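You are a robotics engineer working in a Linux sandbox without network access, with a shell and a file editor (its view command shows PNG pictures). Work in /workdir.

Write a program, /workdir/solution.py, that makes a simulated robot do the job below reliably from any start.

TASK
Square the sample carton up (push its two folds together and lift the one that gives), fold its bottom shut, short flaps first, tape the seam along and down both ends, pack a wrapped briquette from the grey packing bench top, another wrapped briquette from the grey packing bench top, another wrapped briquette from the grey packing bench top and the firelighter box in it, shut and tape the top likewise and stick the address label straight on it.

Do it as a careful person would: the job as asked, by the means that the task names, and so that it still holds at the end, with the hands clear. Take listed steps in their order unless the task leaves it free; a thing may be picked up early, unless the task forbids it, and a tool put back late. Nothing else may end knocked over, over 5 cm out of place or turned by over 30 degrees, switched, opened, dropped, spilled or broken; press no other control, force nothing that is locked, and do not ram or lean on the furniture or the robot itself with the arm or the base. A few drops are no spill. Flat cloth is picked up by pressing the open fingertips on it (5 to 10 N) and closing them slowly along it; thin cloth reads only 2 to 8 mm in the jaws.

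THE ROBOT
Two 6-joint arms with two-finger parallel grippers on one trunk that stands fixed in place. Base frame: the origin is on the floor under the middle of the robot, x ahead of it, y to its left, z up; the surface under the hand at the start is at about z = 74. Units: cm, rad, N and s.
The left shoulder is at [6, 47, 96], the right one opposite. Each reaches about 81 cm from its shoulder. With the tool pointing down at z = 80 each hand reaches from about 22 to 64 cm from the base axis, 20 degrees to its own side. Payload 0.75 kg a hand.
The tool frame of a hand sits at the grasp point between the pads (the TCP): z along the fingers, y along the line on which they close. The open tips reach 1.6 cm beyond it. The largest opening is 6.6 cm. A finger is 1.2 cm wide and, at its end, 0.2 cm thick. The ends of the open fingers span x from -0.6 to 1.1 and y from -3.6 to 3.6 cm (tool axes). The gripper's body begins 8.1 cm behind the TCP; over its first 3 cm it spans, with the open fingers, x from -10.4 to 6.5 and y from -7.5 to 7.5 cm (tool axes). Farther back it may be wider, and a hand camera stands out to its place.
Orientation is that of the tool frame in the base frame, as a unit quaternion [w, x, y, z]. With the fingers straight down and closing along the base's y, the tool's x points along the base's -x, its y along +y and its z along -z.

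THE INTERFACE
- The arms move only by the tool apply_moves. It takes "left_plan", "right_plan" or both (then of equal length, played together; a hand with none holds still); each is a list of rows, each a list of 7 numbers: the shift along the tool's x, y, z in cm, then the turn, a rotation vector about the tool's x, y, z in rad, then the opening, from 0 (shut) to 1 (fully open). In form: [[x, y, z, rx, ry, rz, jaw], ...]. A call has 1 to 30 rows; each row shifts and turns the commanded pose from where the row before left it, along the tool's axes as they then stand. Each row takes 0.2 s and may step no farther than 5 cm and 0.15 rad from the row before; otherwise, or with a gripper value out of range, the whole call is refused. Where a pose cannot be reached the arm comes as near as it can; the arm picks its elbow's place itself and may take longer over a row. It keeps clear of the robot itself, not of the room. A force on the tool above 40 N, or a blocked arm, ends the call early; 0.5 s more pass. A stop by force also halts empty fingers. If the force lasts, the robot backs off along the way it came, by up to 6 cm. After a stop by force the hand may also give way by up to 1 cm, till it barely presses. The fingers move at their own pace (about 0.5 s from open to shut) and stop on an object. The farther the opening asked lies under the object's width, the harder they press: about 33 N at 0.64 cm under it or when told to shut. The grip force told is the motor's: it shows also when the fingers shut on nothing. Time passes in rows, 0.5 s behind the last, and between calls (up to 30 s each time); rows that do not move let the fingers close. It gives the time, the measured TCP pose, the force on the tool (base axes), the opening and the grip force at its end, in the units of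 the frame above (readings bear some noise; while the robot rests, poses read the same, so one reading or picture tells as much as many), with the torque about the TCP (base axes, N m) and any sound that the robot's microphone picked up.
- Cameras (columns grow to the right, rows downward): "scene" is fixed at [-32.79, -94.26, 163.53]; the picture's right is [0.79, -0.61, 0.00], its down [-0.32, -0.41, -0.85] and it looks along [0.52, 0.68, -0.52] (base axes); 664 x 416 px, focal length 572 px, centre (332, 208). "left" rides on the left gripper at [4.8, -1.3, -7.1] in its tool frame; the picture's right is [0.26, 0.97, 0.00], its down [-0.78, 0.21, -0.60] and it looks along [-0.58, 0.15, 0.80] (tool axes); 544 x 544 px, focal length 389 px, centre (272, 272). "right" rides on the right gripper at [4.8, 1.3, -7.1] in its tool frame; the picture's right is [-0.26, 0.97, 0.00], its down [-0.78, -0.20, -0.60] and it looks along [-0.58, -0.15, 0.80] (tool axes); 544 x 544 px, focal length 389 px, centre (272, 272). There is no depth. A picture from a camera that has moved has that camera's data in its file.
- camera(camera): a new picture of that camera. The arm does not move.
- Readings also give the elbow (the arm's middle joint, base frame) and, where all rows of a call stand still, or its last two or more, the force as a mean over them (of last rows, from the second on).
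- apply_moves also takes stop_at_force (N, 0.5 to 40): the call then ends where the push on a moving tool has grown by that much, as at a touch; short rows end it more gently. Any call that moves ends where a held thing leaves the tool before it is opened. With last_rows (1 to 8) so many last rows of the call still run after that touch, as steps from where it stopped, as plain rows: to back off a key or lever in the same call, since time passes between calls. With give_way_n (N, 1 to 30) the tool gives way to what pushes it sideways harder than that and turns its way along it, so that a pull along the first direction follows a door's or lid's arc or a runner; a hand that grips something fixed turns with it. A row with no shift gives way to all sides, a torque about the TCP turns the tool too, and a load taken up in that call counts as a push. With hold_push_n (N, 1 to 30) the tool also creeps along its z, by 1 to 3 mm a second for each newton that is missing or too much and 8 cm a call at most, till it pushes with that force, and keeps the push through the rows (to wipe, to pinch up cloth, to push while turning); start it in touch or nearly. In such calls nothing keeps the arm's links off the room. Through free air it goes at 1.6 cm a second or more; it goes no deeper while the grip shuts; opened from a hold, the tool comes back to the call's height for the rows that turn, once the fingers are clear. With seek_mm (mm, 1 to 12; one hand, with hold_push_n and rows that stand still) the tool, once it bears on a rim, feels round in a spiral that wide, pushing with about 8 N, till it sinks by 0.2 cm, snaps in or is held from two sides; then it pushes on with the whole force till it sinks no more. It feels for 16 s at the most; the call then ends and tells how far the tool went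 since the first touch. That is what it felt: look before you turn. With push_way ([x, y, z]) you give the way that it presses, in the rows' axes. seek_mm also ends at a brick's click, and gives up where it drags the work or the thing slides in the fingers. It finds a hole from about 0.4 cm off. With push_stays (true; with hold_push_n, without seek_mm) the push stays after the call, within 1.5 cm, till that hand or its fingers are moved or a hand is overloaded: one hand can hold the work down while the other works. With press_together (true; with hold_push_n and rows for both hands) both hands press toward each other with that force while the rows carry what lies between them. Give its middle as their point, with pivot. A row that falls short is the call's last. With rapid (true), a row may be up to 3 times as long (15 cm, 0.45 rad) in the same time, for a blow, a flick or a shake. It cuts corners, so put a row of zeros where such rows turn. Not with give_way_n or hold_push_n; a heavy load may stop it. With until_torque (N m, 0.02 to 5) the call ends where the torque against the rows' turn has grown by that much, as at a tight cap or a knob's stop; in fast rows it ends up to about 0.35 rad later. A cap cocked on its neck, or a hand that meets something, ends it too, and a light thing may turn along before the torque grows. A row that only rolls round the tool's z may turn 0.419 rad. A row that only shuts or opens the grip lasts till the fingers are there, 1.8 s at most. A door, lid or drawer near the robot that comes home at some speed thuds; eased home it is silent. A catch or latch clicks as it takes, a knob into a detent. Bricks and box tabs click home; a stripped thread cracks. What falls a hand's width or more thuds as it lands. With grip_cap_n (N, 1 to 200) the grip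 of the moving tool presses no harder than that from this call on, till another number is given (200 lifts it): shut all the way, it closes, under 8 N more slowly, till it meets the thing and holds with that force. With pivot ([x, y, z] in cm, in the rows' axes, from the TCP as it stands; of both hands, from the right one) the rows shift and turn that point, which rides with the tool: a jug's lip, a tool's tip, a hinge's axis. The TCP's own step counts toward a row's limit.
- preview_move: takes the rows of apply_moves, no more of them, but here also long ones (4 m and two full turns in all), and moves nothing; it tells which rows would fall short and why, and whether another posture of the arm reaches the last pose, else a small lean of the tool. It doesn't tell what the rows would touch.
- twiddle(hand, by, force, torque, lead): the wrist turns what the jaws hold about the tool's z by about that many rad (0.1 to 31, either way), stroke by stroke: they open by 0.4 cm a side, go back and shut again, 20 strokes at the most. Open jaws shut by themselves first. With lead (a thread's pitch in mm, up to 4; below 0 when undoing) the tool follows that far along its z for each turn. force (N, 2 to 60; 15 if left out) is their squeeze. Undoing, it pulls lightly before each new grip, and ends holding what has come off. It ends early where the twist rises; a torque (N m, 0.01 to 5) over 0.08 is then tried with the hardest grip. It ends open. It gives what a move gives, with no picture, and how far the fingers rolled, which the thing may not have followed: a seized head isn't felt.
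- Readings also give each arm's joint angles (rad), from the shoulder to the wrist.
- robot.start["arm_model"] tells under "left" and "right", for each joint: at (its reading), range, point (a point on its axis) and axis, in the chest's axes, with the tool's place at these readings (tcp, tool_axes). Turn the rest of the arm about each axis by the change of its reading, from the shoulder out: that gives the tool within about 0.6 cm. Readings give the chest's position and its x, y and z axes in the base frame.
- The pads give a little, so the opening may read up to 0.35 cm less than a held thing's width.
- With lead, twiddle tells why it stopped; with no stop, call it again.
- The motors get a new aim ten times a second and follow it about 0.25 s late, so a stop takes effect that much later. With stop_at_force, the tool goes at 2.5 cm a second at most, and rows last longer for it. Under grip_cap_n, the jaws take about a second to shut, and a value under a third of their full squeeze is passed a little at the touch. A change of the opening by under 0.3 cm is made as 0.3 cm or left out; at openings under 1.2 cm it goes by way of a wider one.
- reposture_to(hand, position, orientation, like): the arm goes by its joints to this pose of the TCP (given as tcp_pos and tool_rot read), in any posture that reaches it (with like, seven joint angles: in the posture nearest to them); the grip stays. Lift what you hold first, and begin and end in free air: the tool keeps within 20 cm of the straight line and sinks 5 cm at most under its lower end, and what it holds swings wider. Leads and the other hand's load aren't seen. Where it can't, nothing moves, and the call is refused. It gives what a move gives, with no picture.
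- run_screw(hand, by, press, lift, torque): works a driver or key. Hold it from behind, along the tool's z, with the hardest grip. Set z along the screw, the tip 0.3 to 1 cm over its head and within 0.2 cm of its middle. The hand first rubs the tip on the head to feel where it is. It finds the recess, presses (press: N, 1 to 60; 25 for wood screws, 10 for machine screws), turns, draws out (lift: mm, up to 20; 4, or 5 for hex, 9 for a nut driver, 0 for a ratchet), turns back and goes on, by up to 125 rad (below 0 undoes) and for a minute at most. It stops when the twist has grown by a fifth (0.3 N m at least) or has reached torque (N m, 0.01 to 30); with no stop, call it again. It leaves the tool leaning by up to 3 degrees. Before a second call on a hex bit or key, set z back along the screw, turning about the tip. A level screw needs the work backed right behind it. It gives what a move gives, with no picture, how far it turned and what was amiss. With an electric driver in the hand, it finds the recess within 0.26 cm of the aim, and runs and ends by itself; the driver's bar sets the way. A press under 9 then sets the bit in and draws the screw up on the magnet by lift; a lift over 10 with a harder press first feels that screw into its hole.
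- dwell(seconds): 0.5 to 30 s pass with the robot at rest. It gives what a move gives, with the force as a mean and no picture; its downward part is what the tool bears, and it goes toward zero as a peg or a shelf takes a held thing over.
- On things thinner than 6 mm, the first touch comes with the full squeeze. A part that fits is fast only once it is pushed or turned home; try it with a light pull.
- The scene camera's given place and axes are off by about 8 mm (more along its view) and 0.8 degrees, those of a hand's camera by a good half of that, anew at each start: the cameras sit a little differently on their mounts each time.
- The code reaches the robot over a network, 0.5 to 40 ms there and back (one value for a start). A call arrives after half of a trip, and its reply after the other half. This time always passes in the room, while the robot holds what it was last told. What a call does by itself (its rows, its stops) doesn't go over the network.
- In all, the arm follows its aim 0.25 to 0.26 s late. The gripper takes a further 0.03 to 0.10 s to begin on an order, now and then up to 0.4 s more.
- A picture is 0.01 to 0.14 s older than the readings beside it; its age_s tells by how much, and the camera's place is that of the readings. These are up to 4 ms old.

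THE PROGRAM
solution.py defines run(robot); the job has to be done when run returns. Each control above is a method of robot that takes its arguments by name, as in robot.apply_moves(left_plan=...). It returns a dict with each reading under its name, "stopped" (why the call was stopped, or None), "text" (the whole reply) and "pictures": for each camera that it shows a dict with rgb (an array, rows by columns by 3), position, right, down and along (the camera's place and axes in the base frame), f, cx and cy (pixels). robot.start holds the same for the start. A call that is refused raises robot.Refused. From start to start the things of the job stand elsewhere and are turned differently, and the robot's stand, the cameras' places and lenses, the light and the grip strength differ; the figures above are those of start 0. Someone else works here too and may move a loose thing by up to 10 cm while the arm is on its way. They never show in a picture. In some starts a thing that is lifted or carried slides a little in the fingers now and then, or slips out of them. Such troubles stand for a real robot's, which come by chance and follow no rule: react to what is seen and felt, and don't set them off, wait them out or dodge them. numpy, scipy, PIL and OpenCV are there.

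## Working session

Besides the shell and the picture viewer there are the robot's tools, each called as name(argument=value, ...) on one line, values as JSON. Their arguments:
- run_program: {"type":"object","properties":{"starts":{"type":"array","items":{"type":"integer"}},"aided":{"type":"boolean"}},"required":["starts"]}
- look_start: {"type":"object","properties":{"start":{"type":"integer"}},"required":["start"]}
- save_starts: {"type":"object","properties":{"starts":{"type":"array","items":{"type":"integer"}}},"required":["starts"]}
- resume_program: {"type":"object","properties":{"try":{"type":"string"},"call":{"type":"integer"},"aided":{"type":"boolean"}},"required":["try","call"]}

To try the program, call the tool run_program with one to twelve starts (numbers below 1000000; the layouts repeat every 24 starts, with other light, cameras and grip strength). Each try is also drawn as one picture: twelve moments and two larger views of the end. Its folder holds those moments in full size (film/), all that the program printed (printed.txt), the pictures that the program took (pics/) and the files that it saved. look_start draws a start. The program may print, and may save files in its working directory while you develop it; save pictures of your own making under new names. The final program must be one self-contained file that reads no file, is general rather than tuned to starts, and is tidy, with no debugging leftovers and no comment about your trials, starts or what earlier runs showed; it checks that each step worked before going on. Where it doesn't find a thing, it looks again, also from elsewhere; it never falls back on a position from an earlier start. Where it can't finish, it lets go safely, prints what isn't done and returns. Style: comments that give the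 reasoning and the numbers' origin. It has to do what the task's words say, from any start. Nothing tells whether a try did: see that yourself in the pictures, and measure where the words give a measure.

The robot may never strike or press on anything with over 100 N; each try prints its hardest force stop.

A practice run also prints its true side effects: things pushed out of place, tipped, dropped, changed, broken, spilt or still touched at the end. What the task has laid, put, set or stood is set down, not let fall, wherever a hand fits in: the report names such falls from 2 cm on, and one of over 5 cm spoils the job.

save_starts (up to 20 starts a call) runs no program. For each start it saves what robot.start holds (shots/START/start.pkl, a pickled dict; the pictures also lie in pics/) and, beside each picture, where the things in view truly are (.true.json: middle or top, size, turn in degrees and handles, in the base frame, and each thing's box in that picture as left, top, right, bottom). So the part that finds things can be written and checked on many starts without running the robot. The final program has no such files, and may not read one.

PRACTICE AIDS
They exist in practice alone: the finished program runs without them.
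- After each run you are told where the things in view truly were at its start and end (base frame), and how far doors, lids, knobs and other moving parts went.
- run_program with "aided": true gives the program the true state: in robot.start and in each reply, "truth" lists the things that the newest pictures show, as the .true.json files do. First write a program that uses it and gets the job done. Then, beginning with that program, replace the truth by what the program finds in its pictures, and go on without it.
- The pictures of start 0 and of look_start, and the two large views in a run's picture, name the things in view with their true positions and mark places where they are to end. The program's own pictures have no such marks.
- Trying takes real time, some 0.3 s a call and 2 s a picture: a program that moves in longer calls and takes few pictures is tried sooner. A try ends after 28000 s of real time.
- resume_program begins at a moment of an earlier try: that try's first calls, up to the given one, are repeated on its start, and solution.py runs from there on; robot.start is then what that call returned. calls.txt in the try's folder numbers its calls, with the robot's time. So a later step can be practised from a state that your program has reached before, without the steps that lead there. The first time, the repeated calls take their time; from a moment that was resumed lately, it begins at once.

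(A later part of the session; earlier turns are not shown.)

```bash
cd /workdir && echo ATTEMPTS=3 > exp/o.py && wc -l src2/*.py && cat src2/j_job.py
```

```text
   128 src2/a_geom.py
   179 src2/b_arm.py
   314 src2/c_bot.py
    72 src2/d_things.py
   202 src2/e_view.py
   253 src2/f_find.py
   153 src2/g_look.py
   205 src2/h_ways.py
   135 src2/i_hand.py
   674 src2/j_job.py
    72 src2/z_dev.py
  2387 total


# ----------------------------------------------------------------------------------------------
# The job, step by step. Each step begins from what is seen, so that it can be tried again.
# ----------------------------------------------------------------------------------------------

def apart(a, b):
    """How far two poses of the carton are apart: the shift plus the swing of its ends."""
    return norm((a.p - b.p)[:2]) + 15 * norm(a.x - b.x)


def turns(start, goal):
    return norm(goal.x - start.x) > .05


def sliding(start, goal, count=9):
    """Poses along the carton's straight way over the bench."""
    turn = bearing(goal.x) - bearing(start.x)
    return [Pose(start.p + t * (goal.p - start.p), about(Z, t * turn) @ start.R)
            for t in np.linspace(0, 1, count)]


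ATTEMPTS = 5
SQUARING_LEANS = [(12,), (20,), (28,), (40,)]  # the flatter, the farther the right hand reaches


class Job(Handler):
    def __init__(self, robot):
        super().__init__(robot)
        self.spot = None  # where the carton stands to be folded, taped and packed
        self.gun_home = None
        self.packed = []
        self.label_taken = False
        self.laying = None  # while a hand has the label: that hand, and its way onto the carton

    # -- making room

    def standing(self, up, spot=None):
        """The carton's pose at the work spot. Bottom up, it stands on its open top flaps."""
        spot = spot or self.spot
        return Pose(spot.p + (LID if up == TOP else LONG_HINGE + FLAP) * Z, axes(up * Z, x=spot.x))

    def choose_spot(self):
        """The work spot. At its best the seam points at the right shoulder, since that arm is stiff
        only lengthwise."""
        best, fixed = flat((37, 19), 63), self.boxes("carton", "robot", *GOODS)
        swing = vec(*itertools.product(range(-12, 13, 2), range(-14, 15, 2), (3, 7)))

        def worth(spot):
            plate = (spot @ (-28, 4.5, 0))[0] - PLATE  # where the gun's roll comes at the near end
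            reach = [most - norm((spot.p - self.arms[hand].shoulder)[:2])  # for folding the flaps
                     for hand, most in zip(HANDS, (44.5, 78.5))]
            return min(plate, *reach, box_distance(spot @ swing, fixed).min(), 3) - .02 * apart(spot, best)

        self.spot = max((flat((x, y), degrees) for x in range(max(34, int(self.front) + 10), 42)
                         for y in range(10, 29) for degrees in range(63, 73, 3)), key=worth)

    def flat_room(self, poses):
        """The room round the flat carton at each pose. It passes under the robot's plate."""
        points = vec(*itertools.product(np.linspace(-18.5, 18.5, 11), [0], np.linspace(-12.7, 12.7, 9)))
        return box_distance(np.array([pose @ points for pose in poses]),
                            self.boxes("carton", "robot", *GOODS)).min(1)

    def slides(self, start, goal):
        room = self.flat_room(sliding(start, goal))
        return room.min() > min(room[0] - .1, .8)

    def squaring_room(self, pose, beat):
        carton = self.carton.at(pose)
        room = box_distance(carton.skewed(90).points(), self.boxes("carton", *GOODS)).min() - .7
        if room > beat:
            most, how = self.roomiest(SQUARING_LEANS, functools.partial(squaring_ways, carton), 1,
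                                      beat, touch=("bench",), ignore=("carton", *GOODS))
            room = min(room, most, 0 if how == SQUARING_LEANS[-1] else 9)  # that is a last resort
        return room

    def squaring_route(self):
        """Poses from where the flat carton lies to the nearest place where it can be squared."""
        now = self.carton.pose
        # From these bearings both hands can take it on from there.
        bearings = [b for b in (bearing(now.x), 67, 74, 81, 88) if 58 < b < 98]
        room = self.squaring_room(now, -1) if bearing(now.x) in bearings else -1
        most, best = (room + .9, [now]) if room > -.4 else (-.3, None)
        places = [flat_carton(*place).pose for place in itertools.product(
            range(max(33, int(self.front) + 9), 40), range(11, 35), bearings)]
        # Before it is turned it may be slid off what is in its way, into the right hand's reach.
        vias = [now] + [Pose((x, y, now.p[2]), now.R) for x in range(29, 45, 3) for y in range(14, 41, 3)]
        vias = [via for via in vias if norm((via @ (-15, 0, -10) - self.arms["right"].shoulder)[:2]) < 69]
        for place in sorted(places, key=lambda place: apart(place, now)):
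            if most >= 1.3:
                break
            if self.flat_room([place])[0] < .8 or (room := self.squaring_room(place, most)) <= most:
                continue
            for via in sorted(vias if turns(now, place) else [now],
                              key=lambda via: 2 * apart(via, now) + apart(via, place)):
                if self.slides(via, place) and self.slides(now, via):
                    most, best = room + .2, [now, place] if apart(via, now) < 1.5 else [now, via, place]
                    break
        return best

    def clear(self, keep_out):
        """Move the goods out of the given boxes."""
        for name in sorted(GOODS, key=lambda name: self.things[name].p[1]):
            spheres = KINDS[name].spheres
            if (box_distance(self.things[name] @ spheres[:, :3], keep_out) < spheres[:, 3]).any():
                self.see(name, self.nearer_hand(name))
                self.shift(name, self.places(name, self.things[name].p, keep_out))

    def drag(self, goal):
        """Slide the flat carton under the fingertips, as far as they get in one go.

        Turning it takes both hands, far apart.
        """
        now = self.carton.pose

        def way(hand, along, across, degrees, roll):
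            spot = along * self.arms[hand].side, .9, across
            points = [pose @ spot for pose in sliding(now, goal, 5)]
            how = bearing(points[2] - self.arms[hand].shoulder), degrees, roll
            pull = 3 * unit(points[-1] - points[0])  # against the bench's friction
            return [poke(points[0] + 4 * Z, *how), poke(points[0], *how), poke(points[0], *how, -8 * Z),
                    *[poke(p, *how, pull - 8 * Z) for p in points], poke(points[-1], *how, -8 * Z),
                    poke(points[-1], *how), poke(points[-1] + 4 * Z, *how)]

        def options(*alongs):
            return itertools.product(alongs, (0, -5, 5, -10, 10), (10, 25, 40), (0, 90, -90))

        try:
            if turns(now, goal):
                hows = self.choose_pair("turn the carton", options(15), way, .7, poke=("carton", "bench"))
                ways = {hand: way(hand, *hows[hand]) for hand in HANDS}
            else:
                ways = self.plan("slide the carton", options(0, 5), lambda *how: {"left": way("left", *how)},
                                 .7, poke=("carton", "bench"))
        except Trouble:
            if apart(now, goal) < 5:
                raise
            return self.drag(sliding(now, goal)[5])
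        self.begin(ways)
        self.note_carton(*map(self.carton.at, sliding(goal, now, 4)))
        self.go(step=.7, **{hand: way[1:-3] for hand, way in ways.items()})
        # The soft arms stop short; aiming beyond by as much again brings them there.
        self.go(step=.7, **{hand: [Aim(way[-4].pose + np.clip(self.lag(hand), -1, 1) * vec(1.5, 1.5, 0), 0,
                                       way[-4].push[:3])] * 3 + way[-3:] for hand, way in ways.items()})

    def make_room(self):
        self.gun_home = self.gun_home or self.things["tape gun"]
        self.choose_spot()
        for _ in range(6):
            self.see_carton()
            route = self.squaring_route()
            if not route and norm(self.things["tape gun"].p - self.gun_home.p) < 4:
                self.pick_gun()  # it goes back to its own place after its first use
                self.put("left", self.gun_home + 8 * Y)
                route = self.squaring_route()
            if not route:
                raise Trouble("there is no place to square the carton")
            swept = sum(map(sliding, route, route[1:]), route)
            self.clear([block(pose, (-20, -1, -14), (20, 9, 14)) for pose in swept]
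                       + [block(route[-1], (-24, -1, -6), (28, 9, 6)),  # for the squaring hands
                          block(self.spot, (-14, -15, 0), (14, 15, 9)),
                          block(self.spot, (-19, -5, 0), (19, 5, 9)),  # for the cameras, as it is turned
                          block(self.gun_home, (-9, -9, -3), (25, 11, 3))])
            if len(route) == 1:
                return
            self.drag(route[1])
        raise Trouble("the flat carton does not slide to its place")

    # -- the carton

    def square(self):
        self.see_carton()
        if self.carton.skew < 80:
            before = self.carton
            ways = self.plan("square the carton", SQUARING_LEANS, functools.partial(squaring_ways, before),
                             1, -.6, touch=("bench",), ignore=("carton",))
            self.begin(ways)
            self.note_carton(*[before.skewed(skew) for skew in (88, 60, 30, 2)])
            self.go(step=.8, **{hand: way[1:6] for hand, way in ways.items()})
            if norm(self.where("left") @ TOE - self.where("right") @ TOE) < LENGTH + WIDTH - .5:
                self.go(step=.8, rest=15, **{hand: way[6:-5] for hand, way in ways.items()})
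                self.go(step=.8, **{hand: way[-5:] for hand, way in ways.items()})
            else:  # it has come up still flat, and is laid down again
                self.go(step=.8, **{hand: way[4::-1] for hand, way in ways.items()})
            self.see_carton()
        if self.carton.skew < 80:
            raise Trouble("the carton does not stay square")

    def turning_ways(self, carton, up):
        if carton.up == up:
            degrees, options = 0, [(90 - 90 * up + askew, slope, slope) for askew in (0, 30, -30, 55, -55)
                                   for slope in (30, 20, 45)]
        elif carton.up:
            degrees, options = -180, itertools.product((20, 0, 45, -20), (-40, -25), (40, 28, 50))
        else:  # fingertips that stand askew to the creases keep the open tube from racking
            degrees, options = 90, itertools.product((-45, -60, -120, -90), (35, 20, 50), (20, 5, -20))
        way = functools.partial(turning_way, carton, self.standing(up), degrees)
        both = self.choose_pair("turn the carton over", options, way, need=-.5, ignore=("carton",))
        return {hand: way(hand, *both[hand]) for hand in HANDS}

    def stand(self, up):
        """See that the carton stands at the work spot with this end up."""
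        self.see_carton()
        if self.carton.up != up or apart(self.carton.pose, self.spot) > 3:
            self.recover()
            ways = self.turning_ways(self.carton, up)
            self.begin(ways)
            self.note_carton(self.carton.at(self.standing(up)), self.carton)
            self.go(step=1, **{hand: way[1:] for hand, way in ways.items()})
            self.see_carton()
        if self.carton.up != up or apart(self.carton.pose, self.spot) > 5:
            raise Trouble("the carton does not stand where it was set")

    def bend(self, flaps, degrees):
        """Note the angle that some upper flaps should now have."""
        carton = copy.deepcopy(self.carton)
        carton.flaps[carton.up][list(flaps)] = degrees
        self.note_carton(carton)

    def fold_short(self, end):
        """Fold the short flaps in and crease them: if they spring back to under 79 degrees, their
        sides bar the long flaps. Only a bend to 135 degrees, held for a while, or more does that."""
        def way(hand, *how):
            return short_flap_way(self.carton, 1 if hand == "left" else 3, *how)

        self.stand(end)
        options = itertools.product((125, 117, 109, 102), (135, -135, 110, -110))
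        hows = self.choose_pair("fold the short flaps", options, way, 1, -1, ignore=("carton",))
        self.follow({hand: way(hand, *hows[hand]) for hand in HANDS}, step=.7)
        self.bend((1, 3), 54)
        self.see_carton()
        if min(self.carton.flaps[end][1::2]) < 30:
            raise Trouble("a short flap has stayed up")
        for i in (1, 3):
            self.crease(i)

    def crease(self, i):
        # The empty carton's flaps are pinched right against their walls. Over the goods they dip
        # only so far, and are held there instead.
        empty = self.carton.up == BOTTOM
        stages = [(.5, 7, OPEN), (.5, 3.5, OPEN), (1.5, 1.5, OPEN)]
        stages += ([(1.5, -3.8, OPEN), (.8, -3.8, 3), (.15, -3.8, 0)] if empty else
                   [(1.5, -2, OPEN), (-.2, -3.7, OPEN)])
        ways = self.plan("crease a flap", [(1,), (-1,)],
                         lambda way_round: {"left": crease_way(self.carton, i, way_round, stages)},
                         need=-.5, ignore=("carton",))
        self.follow(ways, step=.7, rest=4)
        for seconds in (1,) if empty else (20, 20):
            self.wait(seconds)
        self.go(step=.7, left=ways["left"][-2:0:-1] + ways["left"][1::-1])
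        self.bend([i], 84)

    def long_flaps(self):
        """The numbers of the long flaps: the one toward the robot, then the far one."""
        return (2, 0) if self.carton.pose.y @ self.carton.lid.y > 0 else (0, 2)

    def backing(self, i):
        """The right hand's way that sets its fingertips against a long wall."""
        wall, lid = self.carton.flap(self.carton.up, i, 0), self.carton.lid

        def ways(along, depth, turn, degrees, roll):
            toward = bearing(lid.x) + turn * np.sign(wall.y @ lid.y)
            return {"right": [poke(wall @ (0, -.8 - out, -depth) + along * lid.x, toward, degrees, roll,
                                   force * wall.y) for out, force in ((1.8, 0), (0, .1))]}

        options = itertools.product((-5.5, -7.5, -9.3), (2, 1), (35, 50, 25, 15), (55, 70, 45, 35), (90, -90))
        return self.plan("back the carton", options, ways, .1, -1, poke=("carton",))["right"]

    def holding_down(self, i):
        """The right hand's way that presses the empty carton on the bench by an upright long flap."""
        return self.plan("hold the carton down", itertools.product((42, 47, 52, 58), (5.8, 6.3), (0, 180)),
                         lambda *how: {"right": pinch_way(self.carton, i, *how)},
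                         .5, -1, touch=("carton",))["right"]

    def swing_long(self, i, goal, seconds, steady):
        """The left hand swings a long flap to `goal` degrees, the right going the way `steady` first.

        The crease takes 6 to 9 N, under which the arms give way by centimetres. So the force is
        sent along with each aim, and corrected by how far the hand lags.
< truncated lines 293-369 >
...ld(self, pose):
        """The hold on the gun, off by the few degrees that keep the wrist's roll from its ends."""
        turn, = self.choose("grasp the tape gun", [(0,), (4,), (-4,), (8,), (-8,)],
                            lambda turn: {"left": grasp_way(pose, twisted(GUN_HOLD, turn))},
                            .8, ignore=("tape gun",), touch=("bench",))
        return twisted(GUN_HOLD, turn)

    def roll_gun(self, gun):
        """Give the fallen gun a quarter turn toward its proper side.

        From its wrong side it has to be stood right on its edge, with the handle raised to make room
        for the gripper. From an edge it tips over by itself after some 30 degrees.
        """
        home, flipped = self.gun_home, gun.z[2] < -.5
        degrees, slope = (-97, .22) if flipped else (-58 * np.sign(gun.y[2]), 0)

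        def ways(along, way_round, part, aside):
            R = lean(way_round * heading(bearing(gun.x)), 0)
            hold = Aim(gun.inv() @ Pose(gun @ (along, 0, 0) + .7 * Z, R), 5)
            turn = (bearing(home.x) - bearing(gun.x) + 180) % 360 - 180
            way = tipping_way(gun, hold, degrees, part * (home.p - gun.p) + aside * Y, part * turn, slope)
            off = way[-1] + (8 + along) * way_round * way[-1].x if flipped else way[-1].back(6)
            return {"left": grasp_way(gun, hold) + way[1:] + [off]}

        options = itertools.product((3, 0), (-1, 1), (1, .5, 0), (0, -4, 4, 8))
        way = self.plan("roll the tape gun over", options, ways, .4, -.5,
                        ignore=("tape gun",), touch=("bench",))["left"]
        self.begin({"left": way})
        self.go(rest=2, left=way[1])
        self.grip("left", 0)
        self.go(step=1, turn=.05, left=way[2:-1])
        self.grip("left", 3 if flipped else 5)
        self.go(step=1, left=way[-1])
        self.note("tape gun", way[-2] @ way[1].pose.inv() @ gun)

    def see_gun(self):
        for _ in range(4 * self.gun_fell):
            p = self.things["tape gun"] @ (7, 0, 0)
            views = [self.look("left", p, p + eye) for eye in ((-10, -8, 38), (-14, 8, 34))]
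            merit, _, gun = max((kind.likeliest(views, self.free_cells("tape gun", 0))
                                 for kind in FALLEN_GUNS), key=lambda match: match[0])
            if merit < .8:
                break
            self.note("tape gun", gun)
            self.gun_fell = gun.z[2] < .5
            if not self.gun_fell:
                break
            self.roll_gun(gun)
        self.see("tape gun", "left")

    def pick_gun(self):
        self.see_gun()
        self.pick("left", "tape gun", self.gun_hold(self.things["tape gun"]))
        self.held["left"] = "tape gun", self.gun_hold(self.gun_home), self.gun_home

    def return_gun(self):
        """See that the gun lies at its own place, even if it has slipped on the way."""
        for _ in range(3):
            if "left" in self.held:
                self.put("left", self.held["left"][2])
            self.see_gun()
            if apart(self.things["tape gun"], self.gun_home) < 3.5:
                return
            self.pick_gun()
        raise Trouble("the tape gun does not come to lie at its place")

    def take_gun(self, legs):
        """Hold the gun over the seam. Gives its pose in the hand, as the other hand's camera sees it."""
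        if "left" not in self.held:
            self.pick_gun()
        lid, in_hand = self.carton.lid, GUN_HOLD.pose.inv()
        self.begin({"left": gun_way(lid, in_hand, sum(legs, READY) + AWAY)})
        self.go(left=gun_way(lid, in_hand, READY))
        view = self.look("right", lid @ (10, 0, 16), lid @ (-26, -3, 17))
        self.check_hold("left")
        view.mask(load=False)
        in_hand = fit_held_gun(view, self.where("left"), in_hand)
        if not in_hand:
            self.gun_swings = True
            raise Trouble("the tape gun has turned in the fingers")
        self.burden("left", "tape gun", Aim(in_hand.inv()))
        return in_hand

    def roll_tape(self, in_hand, legs):
        lid, pressing = self.carton.lid, ()

        def roll(*track, rest=0, times=1):
            track = [(*point[:3], *np.multiply(times, point[3:])) for point in track]
            self.go(step=.7, rest=rest, left=gun_way(lid, in_hand, track))
            self.check_hold("left")

        for leg in legs:
            for times in (1, 1.5, 2):  # tape that has stuck is heard to unroll; else press harder
                if times > 1:
                    roll(leg[0], *pressing, times=0)
                roll(*pressing * 2, leg[0], times=times)
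                if not pressing or "rip" in self.heard:
                    break
            roll(*leg[1:], rest=2)
            # The hand's lag tells where the card really is, and 1 cm makes 4 N.
            pressing, normal = leg[-1:], lid.x if leg[-1][1] else Z
            lid = lid - normal * np.clip(self.lag("left") @ normal, -.8, .8)
        roll((END, -4, *pressing[0][2:]))
        # Pressing on the wall twists the gun between the pads: the roller drops by 11 times what
        # they part. Too low, the tape roll would meet the carton's edge before the blade cuts.
        up = min(TAIL + self.lag("left")[2] + 11 * (self.opening("left") - TAPE_GUN.width), -4)
        roll((END, up, *pressing[0][2:]))
        # Tilting the gun back brings its blade onto the tape, at about 42 degrees.
        for tilt in range(53, 30, -3):
            roll((END, up, tilt, -3, 0))
            if "snap" in self.heard:
                break
        roll(*AWAY, rest=3)
        self.go(step=1, right=[self.aim("right"), self.aim("right") + 6 * Z])

    def tack(self, end):
        """One hand cannot hold the flaps shut and keep out of the gun's lane as well. So a first
        piece of tape, over the seam's far half, holds them for the long one."""
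        self.stand(end)
        in_hand = self.take_gun(TACK)
        self.hold_seam()
        self.roll_tape(in_hand, TACK)
        self.see_carton()
        if min(self.carton.flaps[end][::2]) < 80:
            raise Trouble("the tape does not hold the flaps")

    def tape(self, end):
        self.stand(end)
        in_hand = self.take_gun(STRIP)
        self.hold_side()
        self.roll_tape(in_hand, STRIP)
        self.attempt("put the tape gun back", self.return_gun)
        views, lid = self.see_carton(), self.carton.lid
        for aside in (0, 6, None):  # a finger may hide an end
            if taped(views, lid):
                return
            if aside is not None:
                views += [self.look(hand, lid @ (14 * side, aside, -7), lid @ (25 * side, 7 * side, 15))
                          for hand, side in zip(HANDS, (1, -1))]
        raise Trouble("the tape is not all along the seam and down both ends")

    # -- packing

    def pack(self, n):
        """Only the left hand reaches into the carton; the right lays out for it what is too far."""
        waiting = [name for name in (GOODS[:3] if n < 3 else GOODS) if name not in self.packed]
        name = max(waiting, key=lambda name: self.things[name].p[1] if name in self.things else -99)
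        self.stand(TOP)
        for fallen in waiting:  # what slipped from the hand over the carton has landed in it
            if fallen in self.things and (abs(self.carton.lid.inv() @ self.things[fallen].p) < (10, 6, 11)).all():
                self.note(fallen, None)
                return self.packed.append(fallen)
        ways = functools.partial(packing_ways, self.carton.lid, n)
        # Inside the carton the gripper's mount has to lean out over a long wall.
        rooms = [self.roomiest([(hold, 90), (hold, -90)], ways, 1, -.3, poke=("bench", "carton"))
                 for hold in all_holds(name, ((20, 3), (15, 2.5), (20, 2.5), (15, 2)), [0])]
        options = [option for _, option in sorted(rooms, key=lambda found: -found[0]) if option]

        def first_fit(pose):
            return next((option for option in options if self.fits("left", name, pose, option[0])), None)

        self.see(name, self.nearer_hand(name))
        if not first_fit(self.things[name]):
            self.shift(name, (place for place in self.places(name, vec(29, 0, 0), [])
                                         if first_fit(place - .7 * Y) and first_fit(place + .7 * Y)))
            self.see(name, "left")
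        if not first_fit(self.things[name]):
            raise Trouble(f"the left hand cannot take the {name}")
        hold, way_round = first_fit(self.things[name])
        way = ways(hold, way_round)["left"]
        self.pick("left", name, hold)
        self.begin({"left": way})
        for aim in way[1:]:
            self.go(step=1, turn=.05, left=aim)
            if self.lag("left")[2] < -.7:  # it has come to rest on something that has rolled there
                break
        self.check_hold("left")
        self.packed.append(name)
        self.let_go("left", .8)
        self.go(step=1, left=[self.aim("left").back(4), way[0].pose])
        self.note_carton(self.carton)

    # -- the label

    def labelling_ways(self):
        """A hand, and its ways to peel the label off and to lay it on; None if there is no room."""
        label, lid = self.things["label"], self.carton.lid
        for swing, hand, way_round in itertools.product((0, 20, -20, 35, -35), HANDS[::-1], (-1, 1)):
            peeling = peeling_way(label, way_round, swing)
            if self.rate({hand: peeling}, touch=("label",))[0] > .3:
                # The leaflet shows it lengthwise on one long flap; this keeps 1 cm to the edge.
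                for turn, across in itertools.product((0, 180), (3, -3)):
                    laying = laying_way(lid @ flat((0, across), turn, 0), way_round, swing)
                    if self.rate({hand: laying}, touch=("carton",))[0] > .2:
                        return hand, peeling, laying
        return None

    def push_aside(self):
        """Push the shut carton along its seam till it no longer stands before the label."""
        carton, lid = self.carton, self.carton.lid
        for off in range(6, 21, 2):
            self.note_carton(carton.moved((off - 1) * lid.x, 0))
            if self.labelling_ways():
                break
        self.note_carton(carton)

        def ways(hand, degrees):
            return {hand: [Aim(placed(lean(lid.x, degrees), TOE, lid @ (on - LENGTH / 2, 0, up)), OPEN)
                           for on, up in ((-2.5, 2), (-2.5, -5), (off, -5), (off - 3, -5), (off - 3, 2))]}

        pushing = self.plan("push the carton aside", itertools.product(HANDS, (25, 40)), ways, .5,
                            ignore=("carton",))
        self.begin(pushing)
        self.note_carton(carton.moved(off * lid.x, 0), carton)
        self.go(step=.7, **{hand: way[1:] for hand, way in pushing.items()})
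        self.see_carton()

    def peel_label(self):
        self.see("label", self.nearer_hand("label"))
        if not self.labelling_ways():
            self.push_aside()
        if not self.labelling_ways():
            raise Trouble("there is no room to take the label")
        hand, way, laying = self.labelling_ways()
        self.begin({hand: way})
        self.go(step=.7, rest=2, **{hand: way[1]})
        self.grip(hand, 0)
        self.burden(hand, "label", Aim(self.things["label"].inv() @ way[1].pose))
        self.laying, self.label_taken = (hand, laying), True
        self.go(step=.5, **{hand: way[2:]})

    def lay_label(self):
        hand, way = self.laying
        self.begin({hand: way})
        self.go(step=.5, rest=2, **{hand: way[1:-3]})
        self.burden(hand)
        self.laying = None
        self.go(rest=3, **{hand: way[-3]})
        self.go(step=.5, **{hand: way[-2:]})

    def stuck_label(self):
        """The label's pose on the carton, or None if it is not there."""
        lid, views = self.carton.lid, []
        for eye in ((0, 8, 25), (8, 3, 31)):
            views.append(self.look("left", lid.p, lid @ eye))
            label = STUCK_LABEL.find(views, norm((MAP - lid.p)[..., :2]) < 8)
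            if label:
                return label
        return None

    def label(self):
        self.see_carton()
        if not (self.laying or self.label_taken and self.stuck_label()):
            self.peel_label()
        if self.laying:
            self.lay_label()
        label = self.stuck_label()
        if not label:
            raise Trouble("the label is not to be seen on the carton")
        self.press_on(label)

    def check_label(self):
        self.see_carton()
        label = self.stuck_label()
        if not label or abs(label.x @ self.carton.lid.y) > sin(8):
            raise Trouble("the label does not lie straight on the carton")

    def press_on(self, label):
        def ways(turn):
            return {"left": [Aim(placed(lean(turn * label.x, 0), BALL, label @ (along, 0, up)), gap, -force * Z)
                             for along, gap in ((0, 0), (0, 5.4), (2.3, 2), (4.6, 5.4), (-2.3, 2), (-4.6, 5.4))
                             for up, force in ((2.5, 0), (.5, 0), (.5, 12), (.5, 12), (.5, 12), (.5, 0), (2.5, 0))]}

        self.follow(self.plan("press the label on", [(1,), (-1,)], ways, touch=("carton",)), step=.7)

    # -- the whole

    def steps(self):
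        def shut(end, name):
            return [(f"fold the {name}'s short flaps", self.fold_short, end),
                    (f"fold the {name}'s long flaps", self.fold_long, end),
                    (f"tack the {name} shut", self.tack, end), (f"tape the {name}", self.tape, end)]

        return [("find the things", self.survey), ("make room", self.make_room),
                ("square the carton", self.square), *shut(BOTTOM, "bottom"),
                ("turn the carton over and open its top", self.open_top),
                *[(f"pack the {name}", self.pack, n) for n, name in enumerate(GOODS)],
                *shut(TOP, "top"), ("stick the label on", self.label),
                ("have it straight", self.check_label)]

    def finish(self):
        self.recover()
        for hand in HANDS:
            self.park(hand)

    def attempt(self, what, step, *args):
        for _ in range(ATTEMPTS):
            try:
                step(*args)
                return True
            except (Trouble, self.robot.Refused) as trouble:
                print(f"Trying to {what}: {trouble}.")
                with contextlib.suppress(Trouble, self.robot.Refused):
                    self.recover()
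        return False


def run(robot):
    job = Job(robot)
    steps = job.steps()
    while steps and job.attempt(*steps[0]):
        del steps[0]
    tidying = [("put the tape gun back", job.return_gun)] if job.gun_home else []
    tidying.append(("get the hands clear", job.finish))
    steps += [step for step in tidying if not job.attempt(*step)]
    if steps:
        print("Not done: " + "; ".join(step[0] for step in steps) + ".")
    else:
        print("The carton is packed, taped and labelled.")
```

```bash
cd /workdir && sed -n 290,372p src2/j_job.py && cat src2/i_hand.py
```

```text
        aim, extra, more, done, first = whole[2], np.zeros(3), 0, 0, carton.flaps[carton.up][i]
        count = math.ceil(abs(goal - first) / 8)
        for _ in range(2 * count + 4):
            done += norm(self.lag("left")) < 1.1
            if done > count + 1:
                self.wait(seconds)
                break
            extra += self.needed_force("left", 15) - aim.push[:3]
            aim = hook(carton, i, way, np.interp(done, (0, count), (first, goal)), *how, min(4 * done, 7))
            aim.push[:3] += extra
            # Held down, the carton gets most of the counterforce from the bench.
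            more = np.clip(more + .7 * self.lag("right") @ across, -4, 4)
            counter = (more - (.9 if way > 0 else .3) * aim.push[:3] @ across) * across
            self.go(step=.7, left=aim, right=Aim(steady[-1].pose, 0, steady[-1].push[:3] + counter))
        self.go(step=.7, left=whole[-1], right=steady[-1])
        self.go(step=.7, right=steady[::-1])

    def fold_long(self, end):
        """Held flat for 25 s, a long flap springs back only to 52 degrees. From 45 degrees on, one
        open hand can press both down."""
        self.stand(end)
        near, far = self.long_flaps()
        for i, steady in ((far, self.holding_down), (near, self.backing)):
            if self.carton.flaps[end][i] < 44:
                self.swing_long(i, 92, 25, steady(2 - i))
                self.see_carton()
            if self.carton.flaps[end][i] < 44:
                raise Trouble("a long flap has not folded")

    def open_top(self):
        """The gripper fits into the carton only with its mount out over a long wall."""
        self.stand(TOP)
        far = self.long_flaps()[1]
        self.swing_long(far, -75, 3, self.holding_down(2 - far))
        self.see_carton()
        if self.carton.flaps[TOP][far] > -28:
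            raise Trouble("the far flap has not opened out")

    # -- taping

    def hold_seam(self):
        """Press both long flaps down with the right hand's open fingers, near its end of the seam."""
        lid = self.carton.lid

        def ways(degrees):
            return {"right": [Aim(placed(lean(lid.x, degrees), HEEL, lid @ (-8, 0, up)), gap, -force * Z)
                              for up, gap, force in ((9, OPEN, 0), (3, OPEN, 5), (0, 4.6, 10), (0, 4.6, 17))]}

        self.follow(self.plan("hold the flaps", [(48,), (52,)], ways, ignore=("carton",)), step=.7)
        self.bend((0, 2), 90)
        if norm(self.lag("right")) > 2:
            raise Trouble("the flaps do not go down")

    def hold_side(self):
        """Press the carton on the bench beside the gun's lane, so that the roller cannot push it."""
        lid = self.carton.lid

        def ways(along, turn, degrees, roll):
            return {"right": [poke(lid @ (along, -6.2, up), bearing(lid.x) + turn, degrees, roll, -force * Z)
                              for up, force in ((3.5, 0), (.5, 0), (.5, 19))]}

        options = itertools.product((-4, -6, -8), (55, 45, 38, 32), (40, 50, 57), (0, 25, -25))
        with self.keeping_out(block(lid, (-24, -3.5, -6), (20, 3.5, 32))):
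            chosen = self.plan("hold the carton", options, ways, .6, -1, touch=("carton",))
        self.follow(chosen, step=.7)

    def gun_hold(self, pose):
        """The hold on the gun, off by the few degrees that keep the wrist's roll from its ends."""
        turn, = self.choose("grasp the tape gun", [(0,), (4,), (-4,), (8,), (-8,)],
                            lambda turn: {"left": grasp_way(pose, twisted(GUN_HOLD, turn))},
                            .8, ignore=("tape gun",), touch=("bench",))
        return twisted(GUN_HOLD, turn)

    def roll_gun(self, gun):
        """Give the fallen gun a quarter turn toward its proper side.

        From its wrong side it has to be stood right on its edge, with the handle raised to make room
        for the gripper. From an edge it tips over by itself after some 30 degrees.
        """
        home, flipped = self.gun_home, gun.z[2] < -.5
        degrees, slope = (-97, .22) if flipped else (-58 * np.sign(gun.y[2]), 0)

        def ways(along, way_round, part, aside):


# ----------------------------------------------------------------------------------------------
# Picking things up and setting them down
# ----------------------------------------------------------------------------------------------

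def holds(degrees, along, roll, gap):
    """Aims on a briquette or the box, both ways round: leaning along it, off its middle, rolled."""
    return [Aim(Pose(R=about(X, roll)) @ Pose((side * along, 0, .7), lean(side * X, degrees)), gap)
            for side in (1, -1)]


def all_holds(name, leans, rolls):
    """Where the fully open jaws have no room, 1.4 cm more than the thing's width must do."""
    return [hold for gap in (OPEN, KINDS[name].width + 1.4) for roll in rolls for grasp in leans
            for hold in holds(*grasp, roll, gap)]


def twisted(hold, degrees):
    return Aim(hold.pose @ Pose(R=about(Z, degrees)), hold.gap)


def grasp_way(pose, hold):
    return [Aim((pose @ hold.pose).back(off), hold.gap) for off in (7, 0)]


class Handler(Looker):
    def __init__(self, robot):
        super().__init__(robot)
        self.held = {}  # for each hand that holds a thing: its name, the hold, where it came from
        self.gun_fell = False
        self.gun_swings = False  # whether the grip has proved too weak to lift the gun level

    def burden(self, hand, name=None, hold=None):
        """Count a thing in with a hand's hull, or with no name take it off."""
        spheres = np.zeros((0, 4)) if name is None else KINDS[name].spheres
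        centres = (hold.pose if hold else Pose()).inv() @ spheres[:, :3]
        self.arms[hand].load = np.column_stack([centres, spheres[:, 3]])
        self.arms[hand].steepest = 40 if name == "tape gun" and self.gun_swings else 90

    def fits(self, hand, name, pose, hold, room=.4):
        """Whether the hand has room to take a thing at this pose, or to let go of it."""
        ways = {hand: grasp_way(pose, hold)}
        return self.rate(ways, room, ignore=(name,), poke=("bench",))[0] > room

    def check_hold(self, hand):
        name = self.held[hand][0]
        width = KINDS[name].width  # a box that has fallen on its side is 2.9 cm wide
        if not min(width, 2.9) - .7 < self.opening(hand) < width + .7:
            raise Trouble(f"the {name} is not in the hand")

    def lifting_way(self, name, pose, hold):
        def tipped_first(degrees, aside, turn):  # so its weight bears on one pad, and cannot swing it
            way = tipping_way(pose, hold, degrees, aside * Y, turn)
            return {"left": way + [way[-1] + 10 * Z]}

        if name == "tape gun" and self.gun_swings:
            return self.plan("tip the tape gun", itertools.product((65, -65), (0, 4, -4, 8), (0, 25, -25)),
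                             tipped_first, 1, -1, touch=("bench",))["left"]
        return grasp_way(pose, Aim(hold.pose))[::-1]

    def pick(self, hand, name, hold):
        kind, pose = KINDS[name], self.things[name]
        self.begin({hand: grasp_way(pose, hold)})
        self.wait(.5)
        now, share = kind.refine([self.shoot(hand)], pose.p, bearing(pose.x))
        if share < .3 or norm(now.p - pose.p) > 2.2:
            raise Trouble(f"the {name} is no longer where it was")
        self.go(step=1.5, rest=2, **{hand: grasp_way(now, hold)})
        self.held[hand] = name, hold, now
        self.grip(hand, 0)
        self.check_hold(hand)
        self.note(name, None)
        self.burden(hand, name, hold)
        self.go(step=1, **{hand: self.lifting_way(name, now, hold)})
        self.check_hold(hand)

    def let_go(self, hand, spare):
        """Open by just so much, lest a finger push the thing or its neighbours."""
        name = self.held.pop(hand)[0]
        self.burden(hand)
        self.grip(hand, min(KINDS[name].width + spare, OPEN))

    def put(self, hand, pose):
        name, hold, _ = self.held[hand]
        self.follow({hand: self.lifting_way(name, pose + .1 * Z, hold)[::-1]}, step=1.2, rest=2)
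        self.check_hold(hand)
        self.let_go(hand, 1.4)
        self.note(name, pose)
        self.go(**{hand: self.aim(hand).back(7)})

    def places(self, name, near, keep_out):
        """Free places for a thing, the nearest first, well inside the bench since it may roll."""
        free = self.usable & (MAP[..., 0] > self.front + 2.5) & away_from(self.boxes(name) + keep_out, 4.6)
        cells = MAP[::3, ::3][(free & (MAP[..., 0] > self.front + 6))[::3, ::3]]
        for p in cells[np.argsort(norm(cells - near * vec(1, 1, 0)))]:
            for degrees in (-30, 0, -60, 30):
                ends = np.int32((p + np.outer((-1, 1), 4 * heading(degrees)) - MAP[0, 0]) / CELL + .5)
                if (ends[:, :2] < free.shape).all() and free[ends[:, 0], ends[:, 1]].all():
                    yield flat(p, degrees, KINDS[name].z)

    def shift(self, name, places):
        """Move a thing to the first of the places at which one of the hands can set it down."""
        options = all_holds(name, ((0, 0), (15, 0), (30, 0), (15, -3), (15, 3)), (0, 10, -10, 20, -20, 30, -30))
        for room in (.5, .1, -.3):  # the hull is a little larger than the hand
            grasps = [(hand, hold) for hand in HANDS for hold in itertools.islice(
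                (hold for hold in options if self.fits(hand, name, self.things[name], hold, room)), 6)]
            if grasps:
                break
        for place in places if grasps else ():
            for (hand, hold), pose in itertools.product(grasps, (place, place @ Pose(R=about(Z, 180)))):
                if norm((pose.p - self.arms[hand].shoulder)[:2]) < 58 and self.fits(hand, name, pose, hold, room):
                    self.pick(hand, name, hold)
                    return self.put(hand, pose)
        raise Trouble(f"there is no room to move the {name}")

    def nearer_hand(self, name):
        return "left" if name in self.things and self.things[name].p[1] > 0 else "right"

    def recover(self):
        """After trouble: stop pressing, put back what is held, and get the hands clear."""
        for hand in HANDS:
            self.settle(hand)
        for hand, (name, hold, origin) in list(self.held.items()):
            try:
                self.check_hold(hand)
            except Trouble:  # it will be looked for under the hand
                self.let_go(hand, OPEN)
                lost = self.where(hand) @ hold.pose.inv()
                self.note(name, flat(lost.p, bearing(lost.x), origin.p[2]))
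                self.gun_fell |= name == "tape gun"
            else:
                self.put(hand, origin)
        for hand in HANDS:
            self.retreat(hand)
```

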